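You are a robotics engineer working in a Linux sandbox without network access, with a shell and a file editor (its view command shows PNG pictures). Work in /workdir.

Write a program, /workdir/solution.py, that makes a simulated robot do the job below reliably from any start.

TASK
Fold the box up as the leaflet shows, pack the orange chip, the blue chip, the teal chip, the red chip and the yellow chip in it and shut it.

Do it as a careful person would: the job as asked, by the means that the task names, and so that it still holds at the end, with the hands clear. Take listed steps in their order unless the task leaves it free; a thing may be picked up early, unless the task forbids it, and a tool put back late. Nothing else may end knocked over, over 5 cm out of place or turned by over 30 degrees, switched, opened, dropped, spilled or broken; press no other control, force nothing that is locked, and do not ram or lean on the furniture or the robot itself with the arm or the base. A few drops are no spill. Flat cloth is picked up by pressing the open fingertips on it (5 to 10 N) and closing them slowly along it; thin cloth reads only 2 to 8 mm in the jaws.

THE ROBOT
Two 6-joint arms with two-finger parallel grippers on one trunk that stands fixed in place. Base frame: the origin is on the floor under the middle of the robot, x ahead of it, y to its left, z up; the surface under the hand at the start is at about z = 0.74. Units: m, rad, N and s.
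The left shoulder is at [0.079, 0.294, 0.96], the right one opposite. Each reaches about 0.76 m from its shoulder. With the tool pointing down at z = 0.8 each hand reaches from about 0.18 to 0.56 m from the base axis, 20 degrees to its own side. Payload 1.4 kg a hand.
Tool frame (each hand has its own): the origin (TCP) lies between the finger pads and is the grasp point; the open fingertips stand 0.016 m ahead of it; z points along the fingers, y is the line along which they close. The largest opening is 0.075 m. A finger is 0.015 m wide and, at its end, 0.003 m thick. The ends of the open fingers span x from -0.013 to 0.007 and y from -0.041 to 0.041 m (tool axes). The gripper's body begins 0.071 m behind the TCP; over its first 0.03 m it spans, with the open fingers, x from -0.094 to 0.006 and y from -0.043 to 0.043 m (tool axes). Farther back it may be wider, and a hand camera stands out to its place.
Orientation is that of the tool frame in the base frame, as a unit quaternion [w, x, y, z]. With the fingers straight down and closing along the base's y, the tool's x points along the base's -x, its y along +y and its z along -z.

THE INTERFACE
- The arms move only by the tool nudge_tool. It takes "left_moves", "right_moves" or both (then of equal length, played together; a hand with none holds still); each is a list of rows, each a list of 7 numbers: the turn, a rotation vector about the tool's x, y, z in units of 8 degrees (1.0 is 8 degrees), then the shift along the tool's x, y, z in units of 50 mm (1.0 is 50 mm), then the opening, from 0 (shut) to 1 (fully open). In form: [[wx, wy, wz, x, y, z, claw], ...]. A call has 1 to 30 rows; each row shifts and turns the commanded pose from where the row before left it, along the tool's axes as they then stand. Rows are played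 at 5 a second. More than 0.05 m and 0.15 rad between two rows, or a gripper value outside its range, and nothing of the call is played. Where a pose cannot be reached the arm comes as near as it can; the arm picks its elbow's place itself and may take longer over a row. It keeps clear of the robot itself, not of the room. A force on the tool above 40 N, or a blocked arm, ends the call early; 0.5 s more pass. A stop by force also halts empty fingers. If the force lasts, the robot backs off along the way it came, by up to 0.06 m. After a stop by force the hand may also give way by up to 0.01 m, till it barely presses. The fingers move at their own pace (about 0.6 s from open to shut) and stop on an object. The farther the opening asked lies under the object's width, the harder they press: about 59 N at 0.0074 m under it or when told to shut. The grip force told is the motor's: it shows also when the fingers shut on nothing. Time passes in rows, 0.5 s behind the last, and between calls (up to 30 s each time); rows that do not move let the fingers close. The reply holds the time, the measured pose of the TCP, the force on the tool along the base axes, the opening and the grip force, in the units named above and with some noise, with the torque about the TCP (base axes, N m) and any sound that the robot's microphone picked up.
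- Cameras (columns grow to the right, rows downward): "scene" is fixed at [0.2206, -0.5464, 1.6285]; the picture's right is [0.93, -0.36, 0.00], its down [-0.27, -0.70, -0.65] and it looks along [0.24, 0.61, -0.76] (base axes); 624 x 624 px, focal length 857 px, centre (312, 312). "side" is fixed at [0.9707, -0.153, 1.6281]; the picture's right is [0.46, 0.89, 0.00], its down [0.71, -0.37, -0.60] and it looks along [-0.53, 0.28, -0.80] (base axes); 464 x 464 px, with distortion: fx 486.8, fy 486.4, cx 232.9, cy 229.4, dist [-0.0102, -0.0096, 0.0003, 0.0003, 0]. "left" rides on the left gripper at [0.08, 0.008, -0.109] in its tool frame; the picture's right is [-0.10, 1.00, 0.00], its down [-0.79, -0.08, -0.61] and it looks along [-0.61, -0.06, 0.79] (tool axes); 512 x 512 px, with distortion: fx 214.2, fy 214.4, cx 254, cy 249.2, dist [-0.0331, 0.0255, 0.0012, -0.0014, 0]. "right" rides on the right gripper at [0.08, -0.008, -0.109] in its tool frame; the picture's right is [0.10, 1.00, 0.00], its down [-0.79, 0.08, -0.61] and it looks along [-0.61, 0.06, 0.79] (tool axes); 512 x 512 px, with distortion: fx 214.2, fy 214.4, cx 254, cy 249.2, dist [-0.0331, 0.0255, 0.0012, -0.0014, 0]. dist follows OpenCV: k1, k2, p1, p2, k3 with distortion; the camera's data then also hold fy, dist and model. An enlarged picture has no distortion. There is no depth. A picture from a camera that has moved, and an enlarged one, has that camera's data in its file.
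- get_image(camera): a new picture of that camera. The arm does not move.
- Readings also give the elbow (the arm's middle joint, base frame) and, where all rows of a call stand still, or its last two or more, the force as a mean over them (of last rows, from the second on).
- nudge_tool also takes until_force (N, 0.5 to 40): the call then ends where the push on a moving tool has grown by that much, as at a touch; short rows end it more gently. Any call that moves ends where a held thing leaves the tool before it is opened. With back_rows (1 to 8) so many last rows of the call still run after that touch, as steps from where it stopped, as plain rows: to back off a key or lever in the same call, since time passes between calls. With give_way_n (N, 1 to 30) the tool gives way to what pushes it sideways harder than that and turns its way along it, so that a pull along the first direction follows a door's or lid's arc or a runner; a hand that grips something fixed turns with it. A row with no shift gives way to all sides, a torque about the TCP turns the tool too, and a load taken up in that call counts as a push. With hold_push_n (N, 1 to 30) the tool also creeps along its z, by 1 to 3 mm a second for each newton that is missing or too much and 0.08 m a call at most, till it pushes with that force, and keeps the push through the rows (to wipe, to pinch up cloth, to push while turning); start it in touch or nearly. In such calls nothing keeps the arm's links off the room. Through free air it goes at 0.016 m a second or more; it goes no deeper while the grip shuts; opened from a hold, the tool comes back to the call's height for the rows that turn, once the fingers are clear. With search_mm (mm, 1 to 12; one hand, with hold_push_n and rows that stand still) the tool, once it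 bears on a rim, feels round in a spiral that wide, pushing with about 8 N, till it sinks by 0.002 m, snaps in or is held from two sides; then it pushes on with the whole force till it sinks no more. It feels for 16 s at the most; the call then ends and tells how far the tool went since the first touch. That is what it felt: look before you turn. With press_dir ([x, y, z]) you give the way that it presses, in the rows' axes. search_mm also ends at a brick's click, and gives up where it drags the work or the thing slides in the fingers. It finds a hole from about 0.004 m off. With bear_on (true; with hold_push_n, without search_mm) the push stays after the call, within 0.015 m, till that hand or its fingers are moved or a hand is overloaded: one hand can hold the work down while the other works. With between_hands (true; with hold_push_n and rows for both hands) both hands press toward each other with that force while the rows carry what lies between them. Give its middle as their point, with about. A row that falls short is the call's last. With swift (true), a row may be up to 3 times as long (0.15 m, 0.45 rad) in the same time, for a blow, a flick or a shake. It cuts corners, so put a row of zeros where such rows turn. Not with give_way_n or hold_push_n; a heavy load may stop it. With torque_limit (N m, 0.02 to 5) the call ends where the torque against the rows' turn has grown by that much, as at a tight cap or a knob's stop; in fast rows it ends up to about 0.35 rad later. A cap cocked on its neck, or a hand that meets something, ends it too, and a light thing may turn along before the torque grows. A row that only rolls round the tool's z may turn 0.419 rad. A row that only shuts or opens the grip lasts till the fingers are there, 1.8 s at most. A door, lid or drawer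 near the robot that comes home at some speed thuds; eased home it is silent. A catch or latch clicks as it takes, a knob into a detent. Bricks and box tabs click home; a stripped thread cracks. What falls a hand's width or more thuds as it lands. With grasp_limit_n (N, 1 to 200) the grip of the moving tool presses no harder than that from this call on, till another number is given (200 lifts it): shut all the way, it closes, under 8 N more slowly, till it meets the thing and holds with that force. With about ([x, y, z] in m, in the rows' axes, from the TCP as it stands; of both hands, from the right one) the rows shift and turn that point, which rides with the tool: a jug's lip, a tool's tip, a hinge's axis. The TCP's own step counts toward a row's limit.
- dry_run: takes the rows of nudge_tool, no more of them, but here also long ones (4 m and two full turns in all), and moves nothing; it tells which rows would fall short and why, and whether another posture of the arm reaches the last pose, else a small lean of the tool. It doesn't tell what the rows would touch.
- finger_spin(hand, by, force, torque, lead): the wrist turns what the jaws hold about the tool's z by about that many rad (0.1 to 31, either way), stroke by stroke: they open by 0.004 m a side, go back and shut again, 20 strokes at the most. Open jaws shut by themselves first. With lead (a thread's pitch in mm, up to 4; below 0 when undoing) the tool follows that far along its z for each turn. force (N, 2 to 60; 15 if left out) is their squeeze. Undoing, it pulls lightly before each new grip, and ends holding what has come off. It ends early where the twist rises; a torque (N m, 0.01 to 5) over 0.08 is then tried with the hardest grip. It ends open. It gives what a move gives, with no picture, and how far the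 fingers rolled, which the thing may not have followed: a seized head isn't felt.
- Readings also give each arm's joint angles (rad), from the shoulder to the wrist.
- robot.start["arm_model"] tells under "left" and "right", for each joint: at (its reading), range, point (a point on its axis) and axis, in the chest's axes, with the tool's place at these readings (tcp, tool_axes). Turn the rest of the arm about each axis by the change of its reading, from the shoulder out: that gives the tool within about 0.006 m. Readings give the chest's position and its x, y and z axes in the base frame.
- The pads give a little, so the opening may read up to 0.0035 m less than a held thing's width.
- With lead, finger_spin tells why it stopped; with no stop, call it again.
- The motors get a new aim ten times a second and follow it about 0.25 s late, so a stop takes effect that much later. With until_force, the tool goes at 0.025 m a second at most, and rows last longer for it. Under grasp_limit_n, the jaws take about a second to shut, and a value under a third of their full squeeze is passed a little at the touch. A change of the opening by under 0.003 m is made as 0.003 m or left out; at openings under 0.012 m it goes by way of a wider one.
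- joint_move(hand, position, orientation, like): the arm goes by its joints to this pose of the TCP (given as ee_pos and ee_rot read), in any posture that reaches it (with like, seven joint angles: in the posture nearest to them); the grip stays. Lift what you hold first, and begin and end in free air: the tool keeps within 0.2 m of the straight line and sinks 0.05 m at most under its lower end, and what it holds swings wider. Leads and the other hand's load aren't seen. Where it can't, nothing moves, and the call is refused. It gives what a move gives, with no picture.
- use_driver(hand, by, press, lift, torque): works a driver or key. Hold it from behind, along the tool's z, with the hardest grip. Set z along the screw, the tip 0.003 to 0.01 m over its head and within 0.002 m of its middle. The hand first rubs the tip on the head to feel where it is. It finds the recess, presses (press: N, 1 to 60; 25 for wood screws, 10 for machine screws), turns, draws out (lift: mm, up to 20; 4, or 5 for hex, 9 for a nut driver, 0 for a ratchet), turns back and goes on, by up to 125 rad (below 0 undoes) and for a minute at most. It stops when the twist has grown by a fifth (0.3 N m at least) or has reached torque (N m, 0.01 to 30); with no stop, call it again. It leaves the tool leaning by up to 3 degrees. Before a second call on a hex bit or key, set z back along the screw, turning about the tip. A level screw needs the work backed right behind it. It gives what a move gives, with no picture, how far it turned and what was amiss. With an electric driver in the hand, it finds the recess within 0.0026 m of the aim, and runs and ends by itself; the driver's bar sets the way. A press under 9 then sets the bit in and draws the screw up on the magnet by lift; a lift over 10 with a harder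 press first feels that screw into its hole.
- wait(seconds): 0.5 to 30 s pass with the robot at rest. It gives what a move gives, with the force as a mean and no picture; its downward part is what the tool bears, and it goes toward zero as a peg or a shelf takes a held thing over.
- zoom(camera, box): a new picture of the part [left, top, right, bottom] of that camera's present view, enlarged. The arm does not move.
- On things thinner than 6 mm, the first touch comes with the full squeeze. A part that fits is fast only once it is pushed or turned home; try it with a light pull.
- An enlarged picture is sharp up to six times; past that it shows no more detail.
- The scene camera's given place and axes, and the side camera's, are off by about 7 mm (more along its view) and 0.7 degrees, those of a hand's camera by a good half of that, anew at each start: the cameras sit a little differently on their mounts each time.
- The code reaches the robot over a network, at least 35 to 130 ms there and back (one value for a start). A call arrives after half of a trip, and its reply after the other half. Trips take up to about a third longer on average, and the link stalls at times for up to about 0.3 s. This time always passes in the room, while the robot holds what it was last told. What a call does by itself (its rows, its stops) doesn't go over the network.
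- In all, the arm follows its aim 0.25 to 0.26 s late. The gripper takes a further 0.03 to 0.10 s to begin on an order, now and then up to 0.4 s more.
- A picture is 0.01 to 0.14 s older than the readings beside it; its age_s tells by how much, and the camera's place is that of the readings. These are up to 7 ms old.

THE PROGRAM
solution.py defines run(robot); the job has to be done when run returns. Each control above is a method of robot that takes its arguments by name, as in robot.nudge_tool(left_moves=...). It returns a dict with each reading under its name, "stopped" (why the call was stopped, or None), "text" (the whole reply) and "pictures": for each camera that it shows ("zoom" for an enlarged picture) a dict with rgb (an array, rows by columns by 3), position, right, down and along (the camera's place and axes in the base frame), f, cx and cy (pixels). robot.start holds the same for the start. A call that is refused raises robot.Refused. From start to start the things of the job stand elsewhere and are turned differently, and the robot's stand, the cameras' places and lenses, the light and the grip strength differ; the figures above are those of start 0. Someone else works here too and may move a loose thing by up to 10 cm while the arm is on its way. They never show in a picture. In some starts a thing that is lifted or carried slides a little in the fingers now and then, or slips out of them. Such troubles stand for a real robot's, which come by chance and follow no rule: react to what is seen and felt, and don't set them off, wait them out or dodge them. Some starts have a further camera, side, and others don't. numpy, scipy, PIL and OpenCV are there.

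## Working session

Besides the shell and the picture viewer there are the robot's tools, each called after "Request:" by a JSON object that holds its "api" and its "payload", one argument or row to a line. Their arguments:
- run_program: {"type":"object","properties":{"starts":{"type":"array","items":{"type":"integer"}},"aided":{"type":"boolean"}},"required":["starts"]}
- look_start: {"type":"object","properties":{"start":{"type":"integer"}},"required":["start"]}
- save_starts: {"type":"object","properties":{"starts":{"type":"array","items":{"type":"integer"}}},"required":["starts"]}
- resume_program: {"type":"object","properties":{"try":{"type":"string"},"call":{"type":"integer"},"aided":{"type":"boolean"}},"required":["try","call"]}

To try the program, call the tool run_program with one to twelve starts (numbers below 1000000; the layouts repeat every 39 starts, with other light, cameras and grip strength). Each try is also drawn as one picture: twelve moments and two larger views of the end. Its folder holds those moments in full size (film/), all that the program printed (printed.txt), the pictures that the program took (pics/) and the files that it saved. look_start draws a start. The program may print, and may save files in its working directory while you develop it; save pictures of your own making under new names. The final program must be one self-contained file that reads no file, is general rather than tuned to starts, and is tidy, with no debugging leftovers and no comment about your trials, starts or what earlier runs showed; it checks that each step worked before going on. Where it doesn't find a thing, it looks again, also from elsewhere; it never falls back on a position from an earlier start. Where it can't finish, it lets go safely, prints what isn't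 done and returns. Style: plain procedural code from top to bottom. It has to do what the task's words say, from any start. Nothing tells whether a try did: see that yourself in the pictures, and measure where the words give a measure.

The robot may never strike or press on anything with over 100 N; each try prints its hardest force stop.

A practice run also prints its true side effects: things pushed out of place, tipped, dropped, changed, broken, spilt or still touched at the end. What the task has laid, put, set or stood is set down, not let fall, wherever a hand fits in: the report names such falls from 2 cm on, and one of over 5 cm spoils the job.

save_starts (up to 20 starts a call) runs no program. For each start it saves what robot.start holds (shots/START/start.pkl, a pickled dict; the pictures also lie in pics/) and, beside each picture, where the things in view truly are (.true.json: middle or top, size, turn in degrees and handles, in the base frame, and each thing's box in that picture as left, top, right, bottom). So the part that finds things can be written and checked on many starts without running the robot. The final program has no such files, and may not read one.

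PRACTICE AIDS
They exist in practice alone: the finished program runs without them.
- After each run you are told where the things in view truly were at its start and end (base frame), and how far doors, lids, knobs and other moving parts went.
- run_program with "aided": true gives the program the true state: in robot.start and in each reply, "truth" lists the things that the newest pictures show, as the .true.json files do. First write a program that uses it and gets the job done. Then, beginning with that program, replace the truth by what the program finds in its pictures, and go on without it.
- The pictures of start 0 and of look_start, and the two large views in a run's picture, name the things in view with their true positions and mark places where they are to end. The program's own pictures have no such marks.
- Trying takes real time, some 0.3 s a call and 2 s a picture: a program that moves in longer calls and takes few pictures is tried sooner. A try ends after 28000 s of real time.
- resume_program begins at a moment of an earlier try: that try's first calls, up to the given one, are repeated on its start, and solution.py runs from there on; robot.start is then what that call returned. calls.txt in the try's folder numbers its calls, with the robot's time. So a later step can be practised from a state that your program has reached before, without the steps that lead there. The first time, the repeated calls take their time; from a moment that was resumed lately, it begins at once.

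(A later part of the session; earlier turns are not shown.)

View /tmp/m0.png

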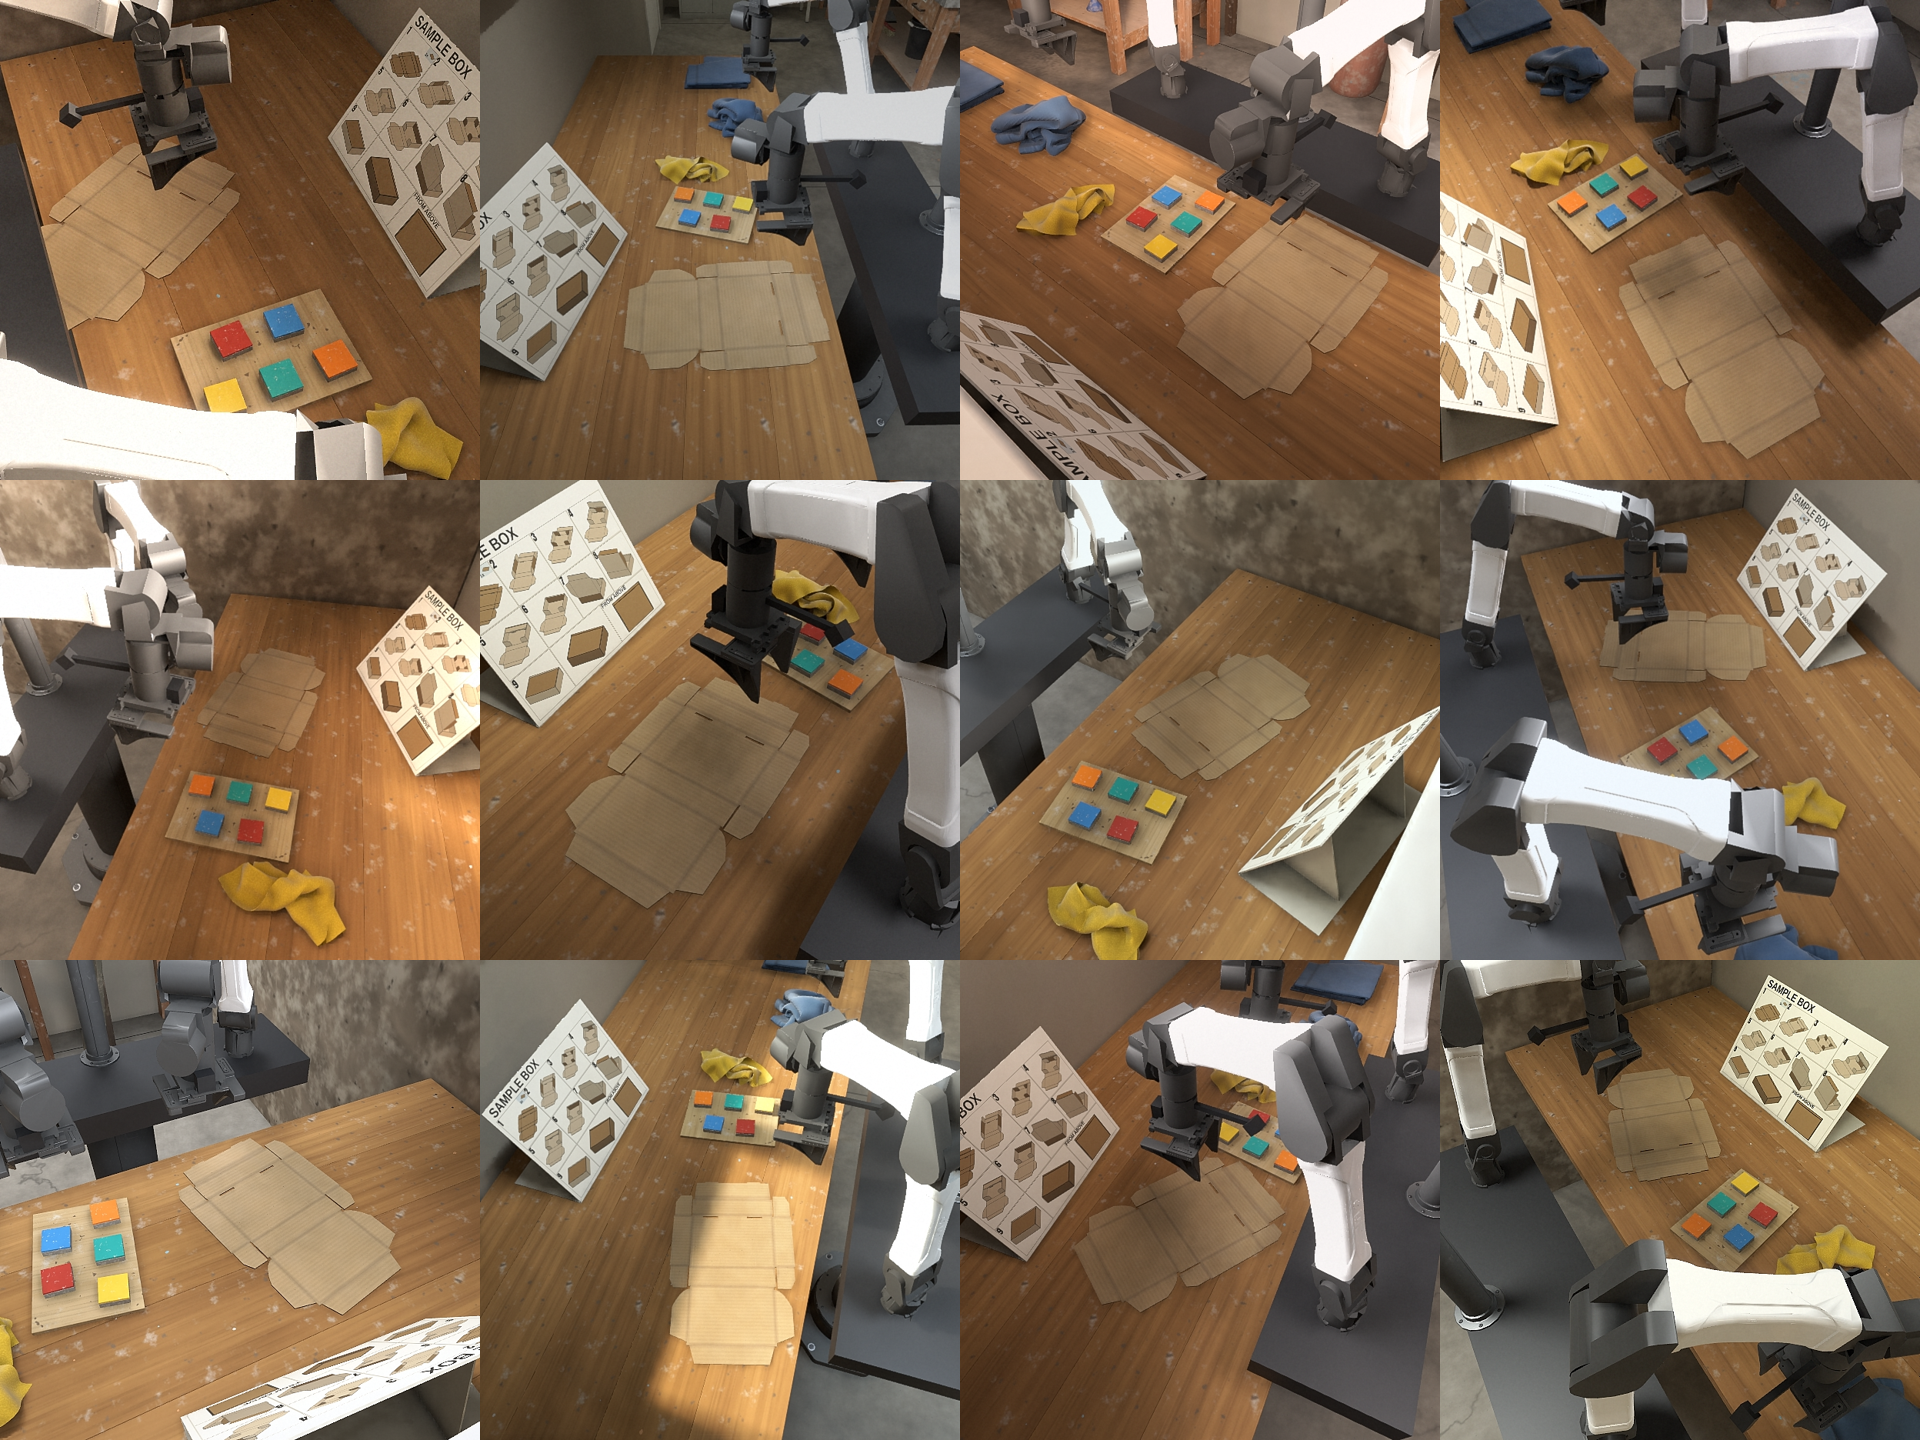

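View /tmp/m1.png

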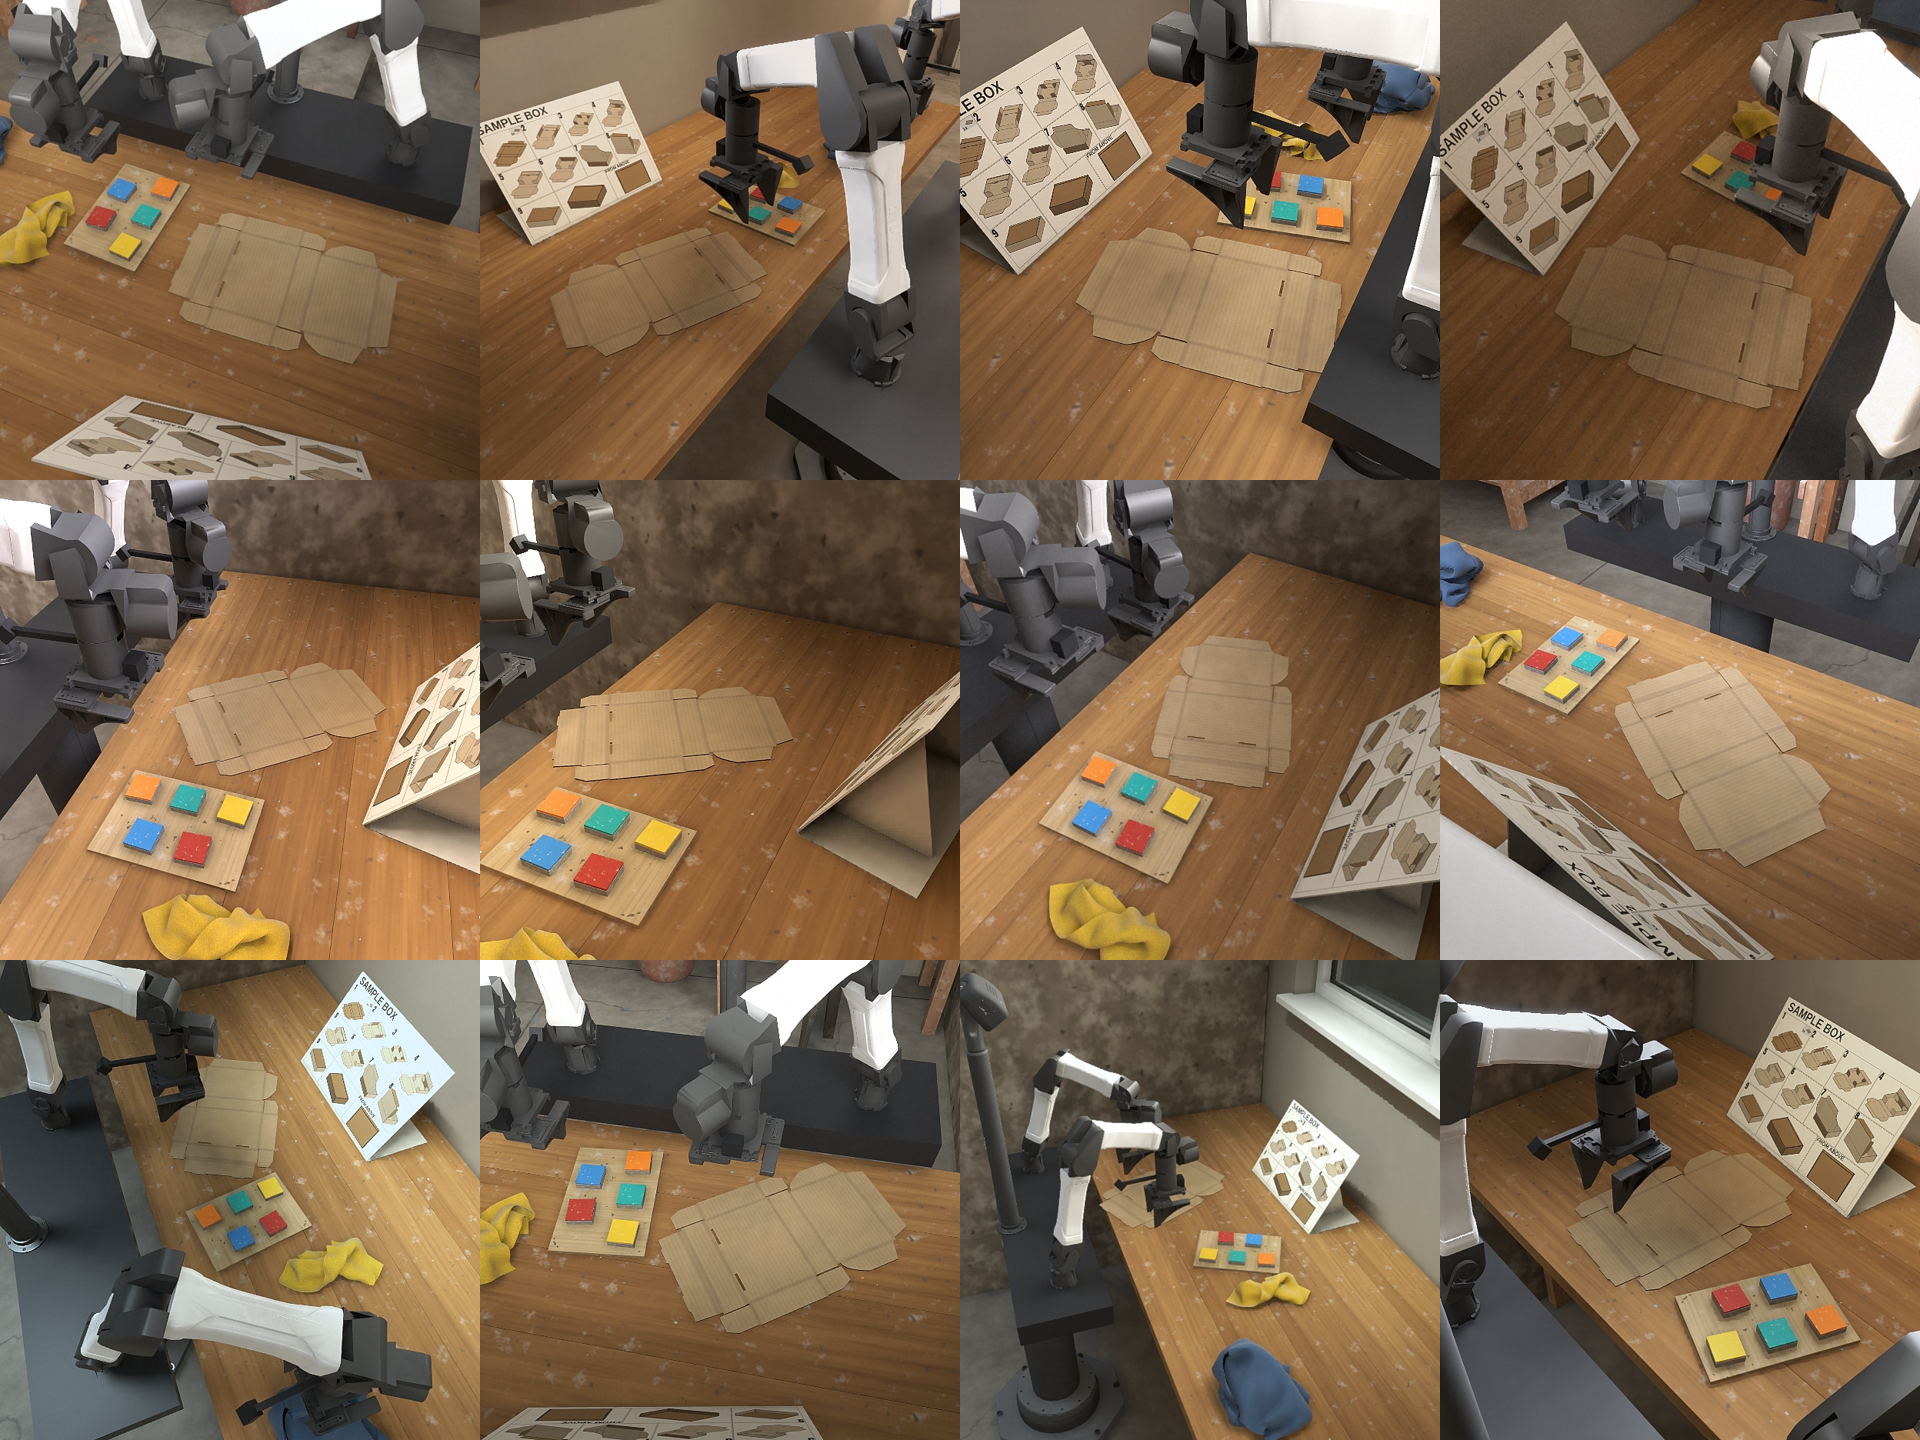

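View /tmp/m2.png

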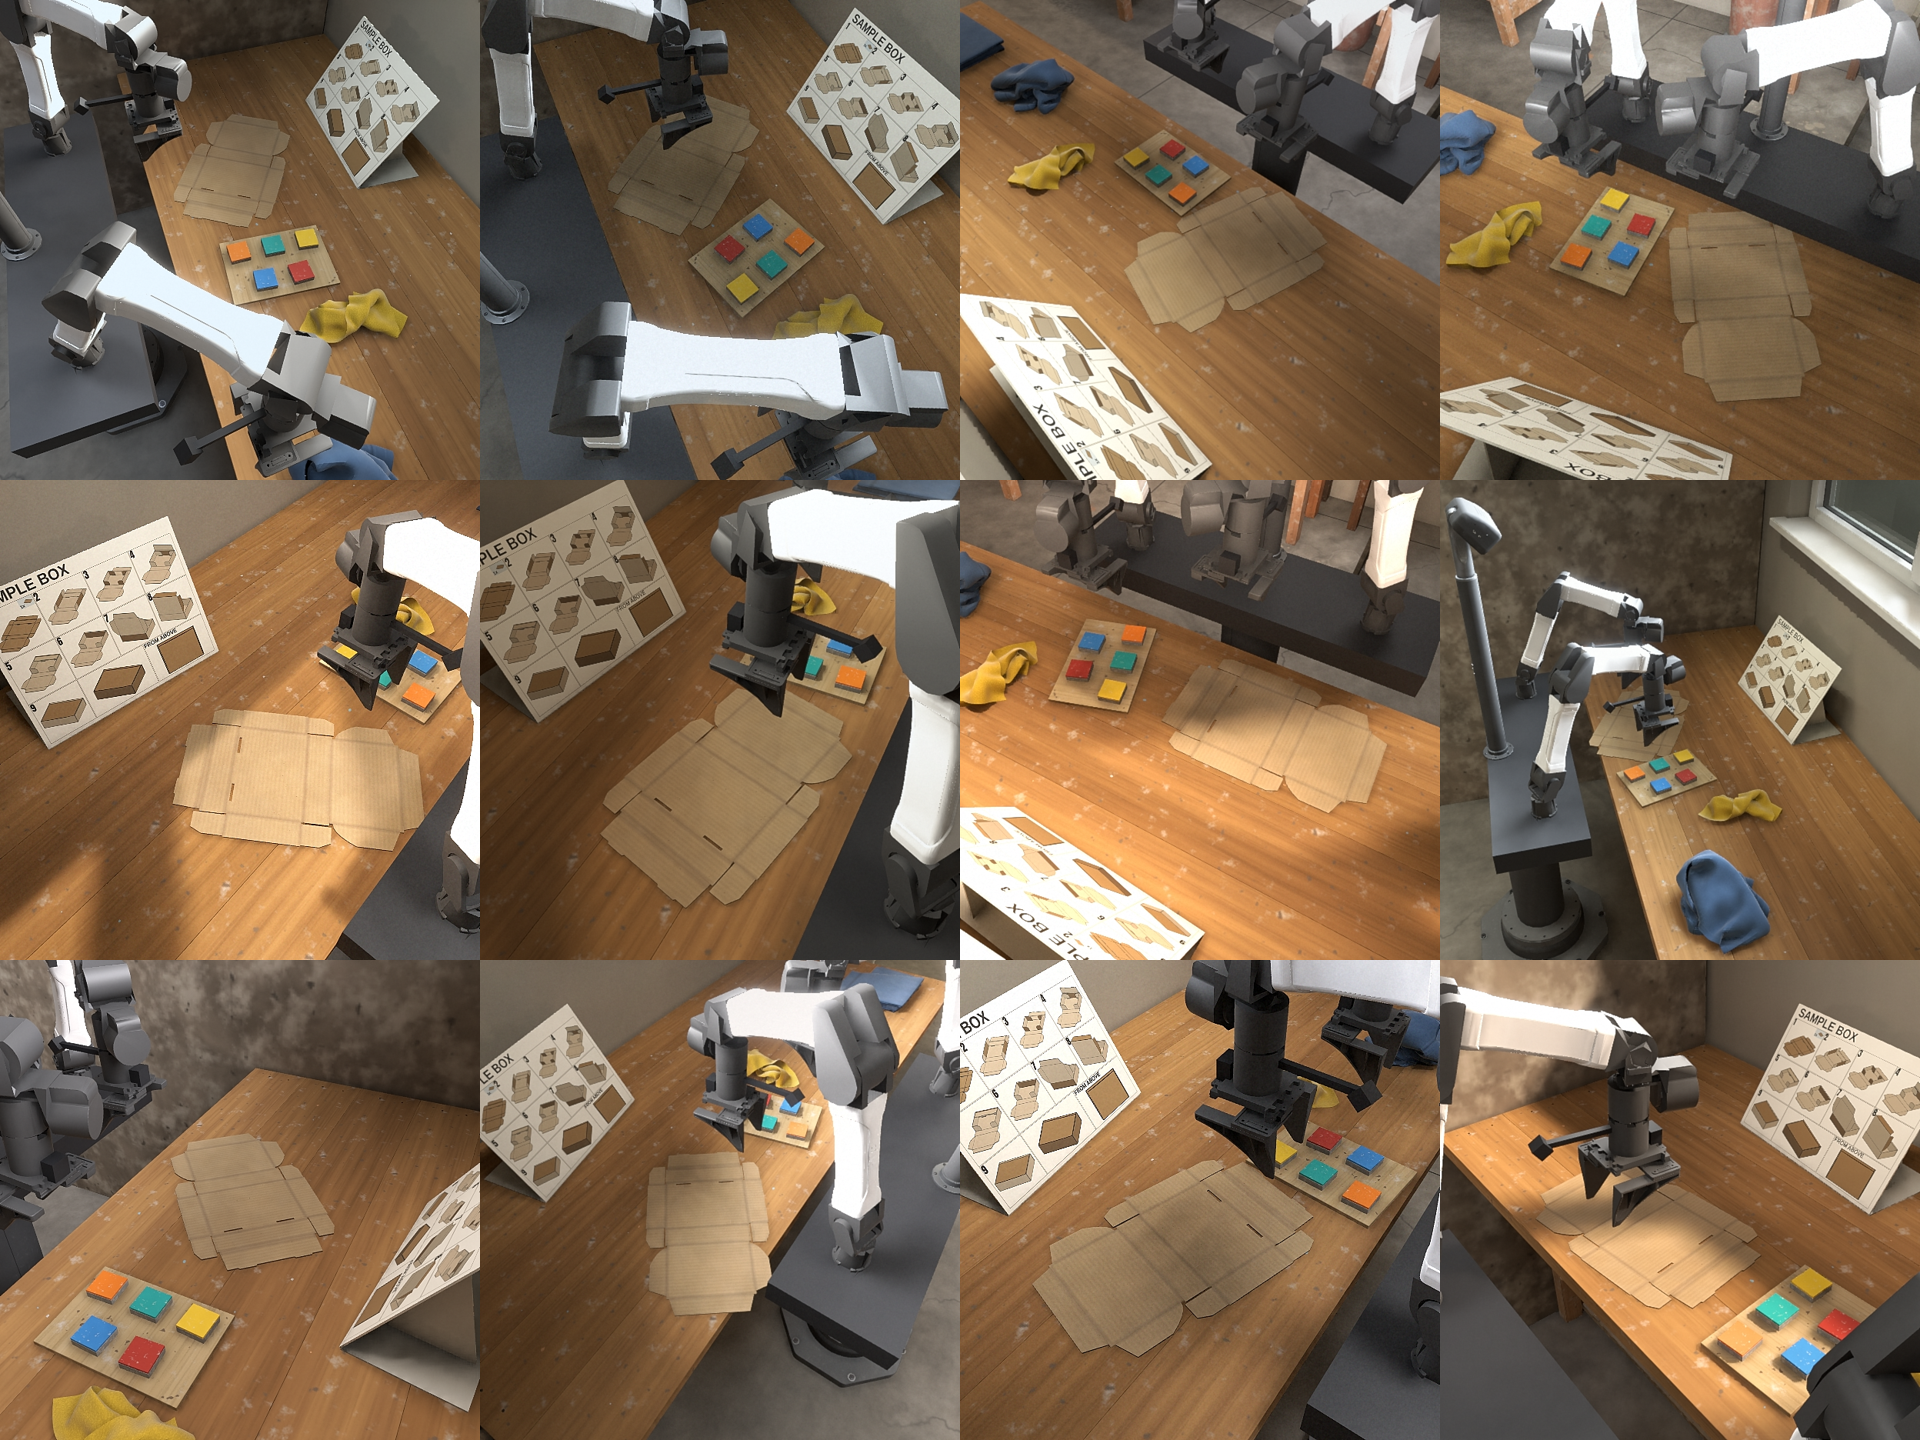

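```bash
cd /workdir; cat > solution.py <<'E'
import numpy as np, json
def run(robot):
    print(json.dumps(robot.start.get('truth')))
    for box in ([0,40,300,340],[0,130,110,240],[50,90,160,200],[140,50,250,160],[0,200,110,310],[80,170,190,280],[160,140,270,250],[30,260,140,370],[110,210,220,320],[200,170,300,270],[220,280,560,620]):
        try:
            r=robot.zoom(camera='scene',box=box)
            print(r['pictures']['zoom']['rgb'].shape, r['text'][:200])
        except robot.Refused as e: print(e)
E
```

```text
(no output)
```

Request:
{"api": "run_program", "payload": {
  "starts": [28],
  "aided": true
}}

```text
start 28: the program ran to its end; ended at 1 s after 11 calls; force stops 0; side effects: none; picture: runs/003_start28/film.png
truly, at the start (base frame, m): box middle [0.434, 0.243, 0.741], turned 124.0 degrees; orange chip middle [0.313, -0.092, 0.757], turned -87.0 degrees; box inside top [0.433, 0.242, 0.743], turned 124.0 degrees; blue chip middle [0.357, -0.182, 0.757], turned -92.0 degrees; teal chip middle [0.401, -0.092, 0.757], turned -90.0 degrees; red chip middle [0.445, -0.183, 0.757], turned -86.0 degrees; yellow chip middle [0.489, -0.093, 0.757], turned -93.0 degrees; box lid middle [0.286, 0.145, 0.741], turned to 0.0 degrees (shut 90.0, open 0.0); box left lid wing middle [0.344, 0.053, 0.741], turned to 0.0 degrees (shut 90.0, open 0.0); box back wall middle [0.358, 0.193, 0.741], turned to -0.0 degrees (shut 90.0, open 0.0); box lid flap middle [0.217, 0.1, 0.741], turned to 0.0 degrees (shut 90.0, open 0.0); box left back ear middle [0.424, 0.094, 0.741], turned to 0.0 degrees (shut 90.0, open 0.0); box right lid wing middle [0.223, 0.234, 0.741], turned to 0.0 degrees (shut 90.0, open 0.0); box right back ear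 middle [0.293, 0.292, 0.741], turned to 0.0 degrees (shut 90.0, open 0.0); blue work shorts middle [0.349, -0.619, 0.773], its own corners (two of the hem, then the upper outer ends) [[0.303, -0.609, 0.741], [0.312, -0.738, 0.741], [0.416, -0.737, 0.746], [0.442, -0.589, 0.742]], the middle of its top edge [0.369, -0.695, 0.741], 18% lying open; box left side middle [0.5, 0.144, 0.741], turned to 0.0 degrees (shut 90.0, open 0.0)
truly, at the end (base frame, m): box middle [0.434, 0.243, 0.741], turned 124.0 degrees; orange chip middle [0.313, -0.092, 0.757], turned -87.0 degrees; box inside top [0.433, 0.242, 0.743], turned 124.0 degrees; blue chip middle [0.357, -0.182, 0.757], turned -92.0 degrees; teal chip middle [0.401, -0.092, 0.757], turned -90.0 degrees; red chip middle [0.445, -0.183, 0.757], turned -86.0 degrees; yellow chip middle [0.489, -0.093, 0.757], turned -93.0 degrees; box lid middle [0.286, 0.145, 0.741], turned to 0.0 degrees (shut 90.0, open 0.0); box left lid wing middle [0.344, 0.053, 0.741], turned to 0.0 degrees (shut 90.0, open 0.0); box back wall middle [0.358, 0.193, 0.741], turned to -0.0 degrees (shut 90.0, open 0.0); box lid flap middle [0.217, 0.1, 0.741], turned to 0.0 degrees (shut 90.0, open 0.0); box left back ear middle [0.424, 0.094, 0.741], turned to 0.0 degrees (shut 90.0, open 0.0); box right lid wing middle [0.223, 0.234, 0.741], turned to 0.0 degrees (shut 90.0, open 0.0); box right back ear middle [0.293, 0.292, 0.741], turned to 0.0 degrees (shut 90.0, open 0.0); blue work shorts middle [0.349, -0.619, 0.773], its own corners (two of the hem, then the upper outer ends) [[0.303, -0.609, 0.741], [0.312, -0.738, 0.741], [0.416, -0.737, 0.746], [0.442, -0.589, 0.742]], the middle of its top edge [0.369, -0.695, 0.741], 18% lying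 open; box left side middle [0.5, 0.144, 0.741], turned to 0.0 degrees (shut 90.0, open 0.0)
truly, parts that move: box lid turns from 90 (shut) to 0 (open) degrees: 0 at the start, 0 to 0 on the way, 0 at the end; box left lid wing turns from 90 (shut) to 0 (open) degrees: 0 at the start, 0 to 0 on the way, 0 at the end; box back wall turns from 90 (shut) to 0 (open) degrees: -0 at the start, -0 to -0 on the way, -0 at the end; box lid flap turns from 90 (shut) to 0 (open) degrees: 0 at the start, 0 to 0 on the way, 0 at the end; box left back ear turns from 90 (shut) to 0 (open) degrees: 0 at the start, 0 to 0 on the way, 0 at the end; box right lid wing turns from 90 (shut) to 0 (open) degrees: 0 at the start, 0 to 0 on the way, 0 at the end; box right back ear turns from 90 (shut) to 0 (open) degrees: 0 at the start, 0 to 0 on the way, 0 at the end; box left side turns from 90 (shut) to 0 (open) degrees: 0 at the start, 0 to 0 on the way, 0 at the end
 [0.339, 0.18, 0.741], "now": 0.0, "shut_open": [90.0, 0.0]}, {"name": "box left lid wing", "centre": [0.344, 0.053, 0.741], "handles": [[0.342, 0.037, 0.741]], "moves": "turns", "axis": [-0.83, -0.55, 0.0], "pivot": [0.337, 0.068, 0.741], "now": 0.0, "shut_open": [90.0, 0.0]}, {"name": "box back wall", "centre": [0.358, 0.193, 0.741], "moves": "turns", "axis": [-0.55, 0.83, 0.0], "pivot": [0.377, 0.205, 0.741], "now": -0.0, "shut_open": [90.0, 0.0]}, {"name": "box lid flap", "centre": [0.217, 0.1, 0.741], "handles": [[0.208, 0.094, 0.741]], "moves": "turns", "axis": [-0.55, 0.83, 0.0], "pivot": [0.233, 0.11, 0.741], "now": 0.0, "shut_open": [90.0, 0.0]}, {"name": "box left back ear", "centre": [0.424, 0.094, 0.741], "handles": [[0.403, 0.091, 0.741]], "moves": "turns", "axis": [-0.55, 0.83, 0.0], "pivot": [0.446, 0.107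, 0.741], "now": 0.0, "shut_open": [90.0, 0.0]}, {"name": "box right lid wing", "centre": [0.223, 0.234, 0.741], "handles": [[0.208, 0.239, 0.741]], "moves": "turns", "axis": [0.83, 0.55, 0.0], "pivot": [0.235, 0.222, 0.741], "now": 0.0, "shut_open": [90.0, 0.0]}, {"name": "box right back ear", "centre": [0.293, 0.292, 0.741], "handles": [[0.279, 0.278, 0.741]], "moves": "turns", "axis": [-0.55, 0.83, 0.0], "pivot": [0.314, 0.307, 0.741], "now": 0.0, "shut_open": [90.0, 0.0]}, {"name": "blue work shorts", "centre": [0.349, -0.619, 0.773], "corners": [[0.256, -0.545, 0.774], [0.311, -0.768, 0.742], [0.43, -0.743, 0.743], [0.404, -0.514, 0.741]], "top_z": 0.855, "own_corners": [[0.303, -0.609, 0.741], [0.312, -0.738, 0.741], [0.416, -0.737, 0.746], [0.442, -0.589, 0.742]], "lies_open": 0.18, "neck": [0.369, -0.695, 0.741]}, {"name": "box left side", "centre": [0.5, 0.144, 0.741], "moves": "turns", "axis": [-0.83, -0.55, 0.0], "pivot": [0.488, 0.163, 0.741], "now": 0.0, "shut_open": [90.0, 0.0]}]
(624, 624, 3) 2.08 times; it has an f, cx and cy of its own
(624, 624, 3) 5.67 times; it has an f, cx and cy of its own
(624, 624, 3) 5.67 times; it has an f, cx and cy of its own
(624, 624, 3) 5.67 times; it has an f, cx and cy of its own
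(624, 624, 3) 5.67 times; it has an f, cx and cy of its own
(624, 624, 3) 5.67 times; it has an f, cx and cy of its own
(624, 624, 3) 5.67 times; it has an f, cx and cy of its own
(624, 624, 3) 5.67 times; it has an f, cx and cy of its own
(624, 624, 3) 5.67 times; it has an f, cx and cy of its own
(624, 624, 3) 6.24 times; it has an f, cx and cy of its own
(624, 624, 3) 1.84 times; it has an f, cx and cy of its own
```

```bash
cd /workdir; ls runs/003_start28 runs/003_start28/*/; cat > /tmp/a.py <<'E'
import json,glob,numpy as np,cv2
from PIL import Image
fs=sorted(glob.glob('runs/003_start28/pics/*zoom*.png'))
print(fs)
# rectify the leaflet from all zooms through scene pixel coordinates
boxes=[[0,40,300,340],[0,130,110,240],[50,90,160,200],[140,50,250,160],[0,200,110,310],[80,170,190,280],[160,140,270,250],[30,260,140,370],[110,210,220,320],[200,170,300,270]]
S=6
M=np.zeros((340*S,300*S,3),np.uint8)
for f,b in zip(fs,boxes):
    im=np.array(Image.open(f).convert('RGB').resize(((b[2]-b[0])*S,(b[3]-b[1])*S),Image.LANCZOS))
    h=min(im.shape[0],M.shape[0]-(b[1]-40)*S)
    M[(b[1]-40)*S:(b[1]-40)*S+h,b[0]*S:b[2]*S]=im[:h]
Image.fromarray(M).rotate(-22,Image.BICUBIC,expand=False).crop((0,200,1800,1750)).save('/tmp/leaf.png')
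E
python3 /tmp/a.py
```

```text
runs/003_start28:
calls.txt
film
film.png
pics
printed.txt
solution.py

runs/003_start28/film/:
00_0s.png
01_0s.png
02_0s.png
03_0s.png
04_0s.png
05_0s.png
06_1s.png
07_1s.png
08_1s.png
09_1s.png
10_1s.png
11_1s.png

runs/003_start28/pics/:
000_left.json
000_left.png
000_right.json
000_right.png
000_scene.json
000_scene.png
000_side.json
000_side.png
001_zoom.json
001_zoom.png
002_zoom.json
002_zoom.png
003_zoom.json
003_zoom.png
004_zoom.json
004_zoom.png
005_zoom.json
005_zoom.png
006_zoom.json
006_zoom.png
007_zoom.json
007_zoom.png
008_zoom.json
008_zoom.png
009_zoom.json
009_zoom.png
010_zoom.json
010_zoom.png
011_zoom.json
011_zoom.png
['runs/003_start28/pics/001_zoom.png', 'runs/003_start28/pics/002_zoom.png', 'runs/003_start28/pics/003_zoom.png', 'runs/003_start28/pics/004_zoom.png', 'runs/003_start28/pics/005_zoom.png', 'runs/003_start28/pics/006_zoom.png', 'runs/003_start28/pics/007_zoom.png', 'runs/003_start28/pics/008_zoom.png', 'runs/003_start28/pics/009_zoom.png', 'runs/003_start28/pics/010_zoom.png', 'runs/003_start28/pics/011_zoom.png']
```

View /tmp/leaf.png

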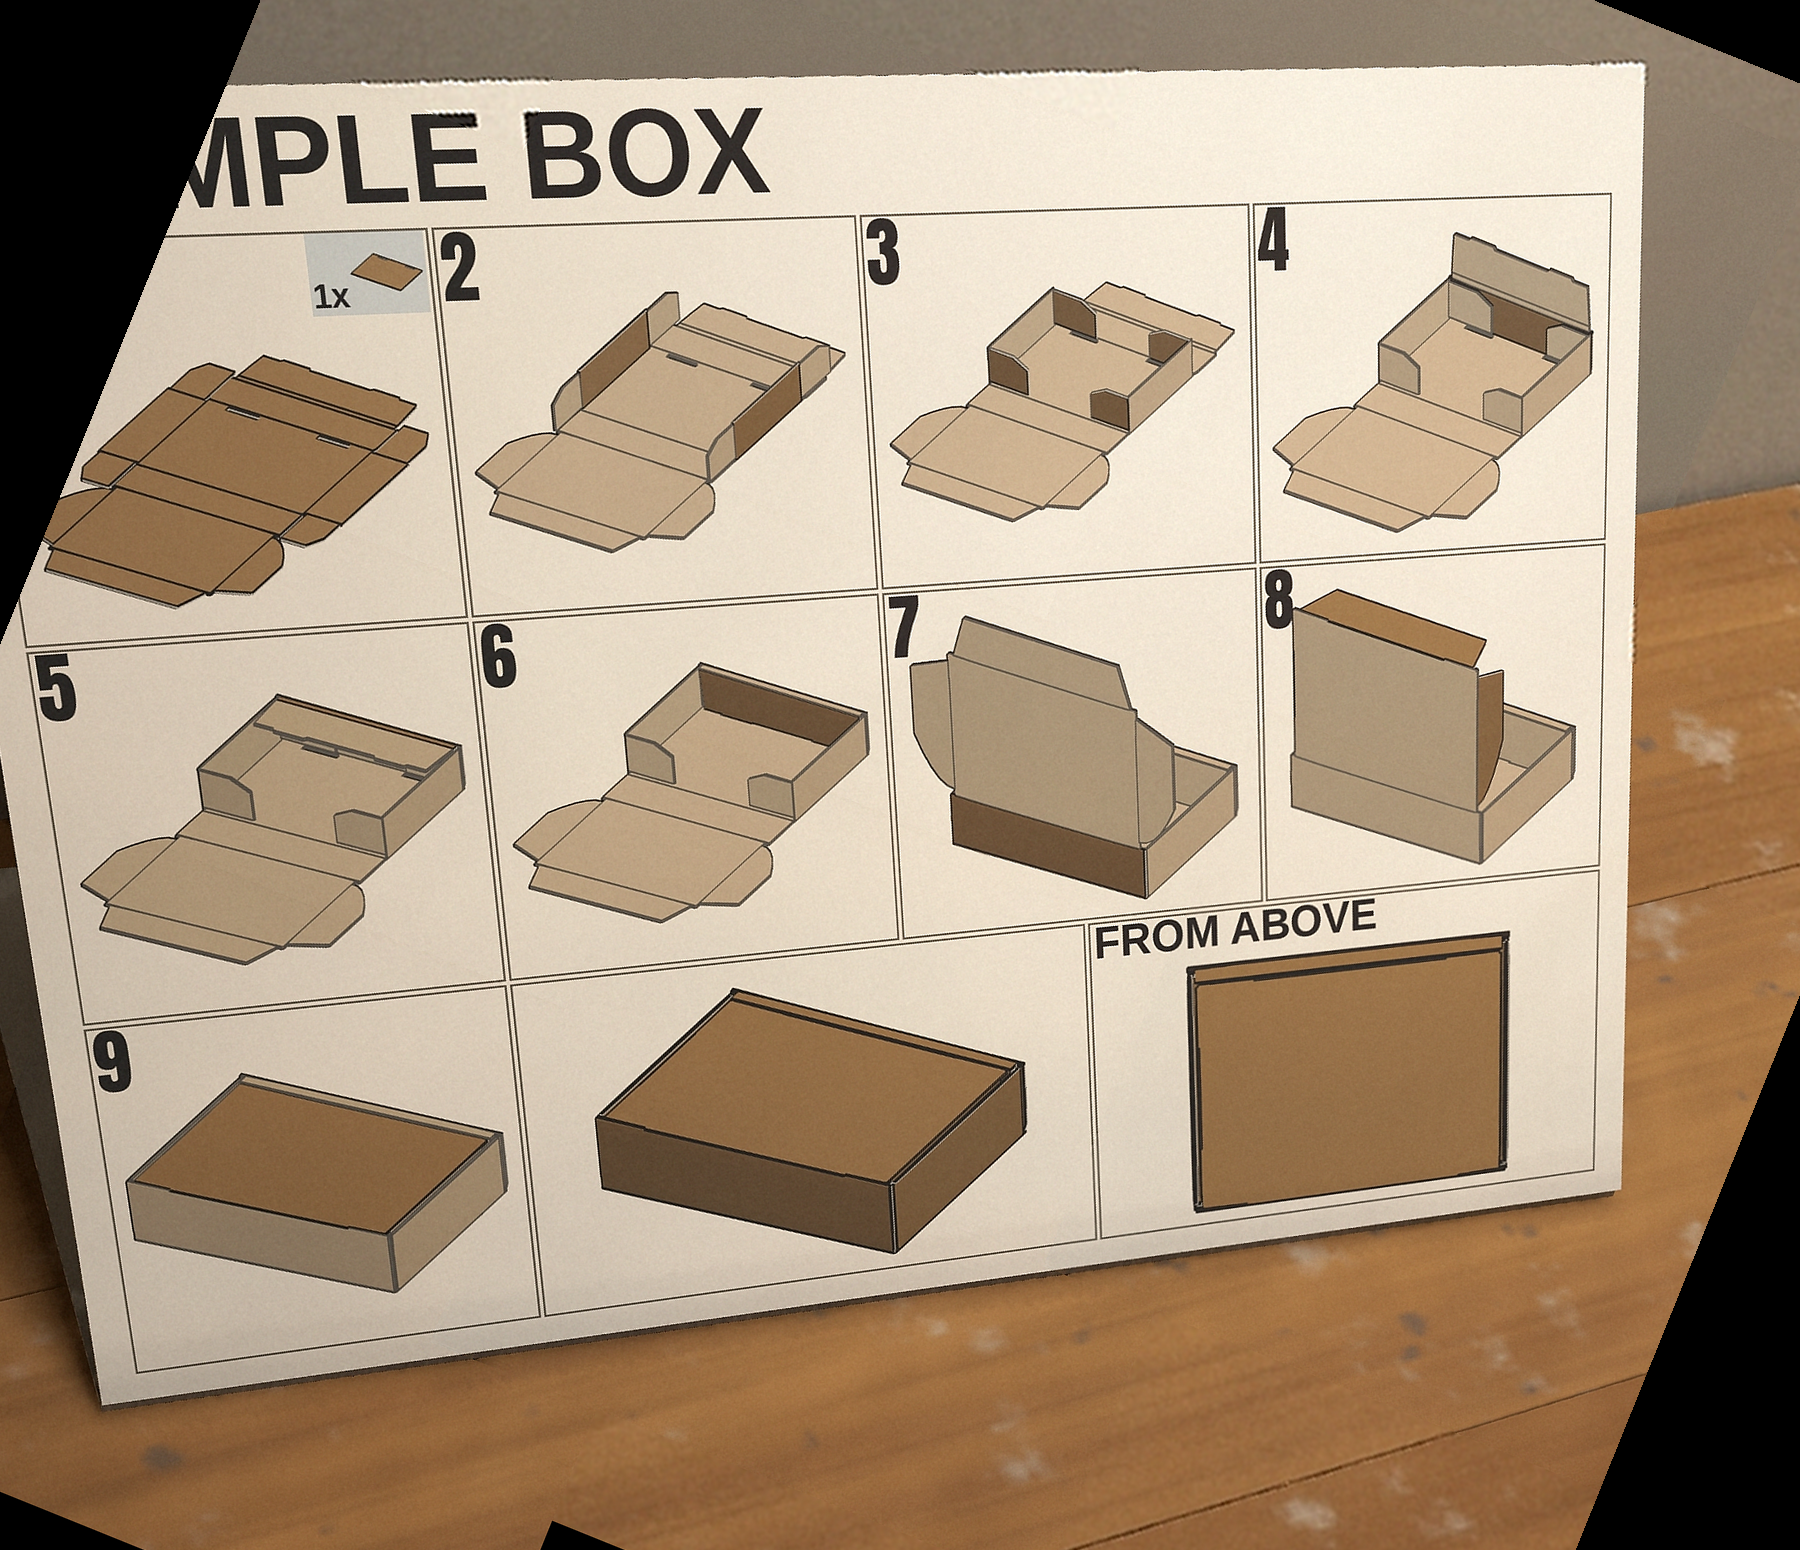

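```bash
cd /workdir; cat > /tmp/a.py <<'E'
import json,glob,numpy as np
from collections import defaultdict
D=defaultdict(list)
for s in range(40):
    th={}
    for f in glob.glob(f'shots/{s}/pics/*.true.json'):
        for t in json.load(open(f))['things']: th[t['name']]=t
    b=th['box']; a=np.radians(b['yaw']); R=np.array([[np.cos(a),np.sin(a),0],[-np.sin(a),np.cos(a),0],[0,0,1]])
    for n,t in th.items():
        if n.startswith('box ') and 'pivot' in t:
            D[n].append(np.r_[R@(np.array(t['centre'])-b['centre']),R@(np.array(t['pivot'])-b['centre']),R@np.array(t['axis']),t['shut_open'], R@(np.array(t['handles'][0])-b['centre']) if 'handles' in t else [0,0,0]])
        elif n not in D: D[n]=[]; print(t)
np.set_printoptions(precision=4,suppress=True,linewidth=200)
for n,v in D.items():
    if v: print(n,len(v),np.mean(v,0))
E
python3 /tmp/a.py; cat runs/003_start28/calls.txt
```

```text
{'name': 'box', 'centre': [0.349, 0.309, 0.741], 'size': [0.193, 0.138, 0.003], 'yaw': 124.0, 'tilt': 0, 'foot_top_z': [0.74, 0.743], 'box': [250, -14, 437, 206]}
{'name': 'orange chip', 'centre': [0.522, -0.123, 0.757], 'size': [0.05, 0.05, 0.016], 'yaw': 93.0, 'tilt': 0, 'foot_top_z': [0.749, 0.765], 'box': [89, 253, 131, 279]}
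{'name': 'box inside', 'top': [0.348, 0.308, 0.743], 'size': [0.166, 0.101], 'yaw': 124.0}
{'name': 'blue chip', 'centre': [0.479, -0.033, 0.757], 'size': [0.05, 0.05, 0.016], 'yaw': 88.0, 'tilt': 0, 'foot_top_z': [0.749, 0.765], 'box': [121, 229, 162, 257]}
{'name': 'teal chip', 'centre': [0.434, -0.122, 0.757], 'size': [0.05, 0.05, 0.016], 'yaw': 90.0, 'tilt': 0, 'foot_top_z': [0.749, 0.765], 'box': [53, 215, 105, 248]}
{'name': 'red chip', 'centre': [0.391, -0.032, 0.757], 'size': [0.05, 0.05, 0.016], 'yaw': 94.0, 'tilt': 0, 'foot_top_z': [0.749, 0.765], 'box': [86, 181, 140, 221]}
{'name': 'yellow chip', 'centre': [0.346, -0.122, 0.757], 'size': [0.05, 0.05, 0.016], 'yaw': 87.0, 'tilt': 0, 'foot_top_z': [0.749, 0.765], 'box': [-4, 162, 69, 205]}
{'name': 'blue work shorts', 'centre': [0.349, -0.569, 0.773], 'corners': [[0.256, -0.495, 0.774], [0.311, -0.718, 0.742], [0.43, -0.693, 0.743], [0.404, -0.464, 0.741]], 'top_z': 0.855, 'own_corners': [[0.303, -0.559, 0.741], [0.312, -0.688, 0.741], [0.417, -0.687, 0.746], [0.442, -0.539, 0.742]], 'lies_open': 0.18, 'neck': [0.369, -0.645, 0.741]}
{'name': 'chip board', 'centre': [0.488, -0.204, 0.744], 'size': [0.18, 0.26, 0.009], 'yaw': -91.0, 'tilt': 0, 'foot_top_z': [0.74, 0.749], 'box': [80, 212, 212, 306]}
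{'name': 'yellow cloth', 'centre': [0.511, -0.309, 0.757], 'corners': [[0.387, -0.305, 0.749], [0.582, -0.389, 0.752], [0.601, -0.277, 0.766], [0.434, -0.26, 0.743]], 'top_z': 0.791, 'own_corners': [[0.499, -0.327, 0.754], [0.387, -0.305, 0.749], [0.551, -0.249, 0.741], [0.626, -0.355, 0.741]], 'lies_open': 0.28, 'box': [-12, 223, 66, 315]}
box left back ear 27 [-0.1191  0.091   0.     -0.12    0.0656  0.      1.001   0.0002  0.     90.      0.     -0.11    0.1101  0.    ]
box left side 32 [-0.1192 -0.0001  0.     -0.0966 -0.0001  0.     -0.0005  1.0011  0.     90.      0.      0.      0.      0.    ]
box back wall 35 [-0.0001  0.0917  0.      0.      0.069   0.      1.0004 -0.0002  0.     90.      0.      0.      0.      0.    ]
box left lid wing 10 [-0.1087  0.1809  0.     -0.0917  0.1784  0.      0.0019  1.0009  0.     90.      0.     -0.1208  0.1914  0.    ]
box lid 8 [ 0.0004  0.1782  0.      0.0002  0.1137  0.      1.0009 -0.0026  0.     90.      0.      0.      0.      0.    ]
box left front ear 32 [-0.1191 -0.0944  0.     -0.1198 -0.0658  0.     -1.0009 -0.0007  0.     90.      0.     -0.1099 -0.1165  0.    ]
box front wall 37 [-0.0001 -0.0918  0.      0.     -0.0691  0.     -1.0009 -0.0006  0.     90.      0.      0.      0.      0.    ]
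box wall top 35 [-0.     -0.1178  0.      0.     -0.1142  0.     -1.0008 -0.0006  0.     90.      0.      0.      0.      0.    ]
box right front ear 23 [ 0.1189 -0.0943  0.      0.1198 -0.0655  0.     -1.0004 -0.0012  0.     90.      0.      0.1148 -0.1164  0.    ]
box inner wall 31 [ 0.     -0.1432  0.      0.0001 -0.1209  0.     -1.0006 -0.0009  0.     90.      0.     -0.     -0.1572  0.    ]
box right side 17 [ 0.1192 -0.0001  0.      0.0964 -0.      0.     -0.001  -1.0003  0.     90.      0.      0.      0.      0.    ]
box right back ear 13 [ 0.1187  0.091   0.      0.1195  0.0655  0.      0.9999 -0.0004  0.     90.      0.      0.1145  0.1103  0.    ]
box right lid wing 6 [ 0.1093  0.181   0.      0.0924  0.1779  0.     -0.0031 -0.9999  0.     90.      0.      0.1213  0.1909  0.    ]
box lid flap 3 [ 0.0015  0.2603  0.      0.0011  0.2419  0.      0.999  -0.0058  0.     90.      0.      0.0016  0.271   0.    ]
1 0.1 s zoom
2 0.2 s zoom
3 0.3 s zoom
4 0.3 s zoom
5 0.4 s zoom
6 0.5 s zoom
7 0.6 s zoom
8 0.7 s zoom
9 0.8 s zoom
10 0.9 s zoom
11 1.0 s zoom
```

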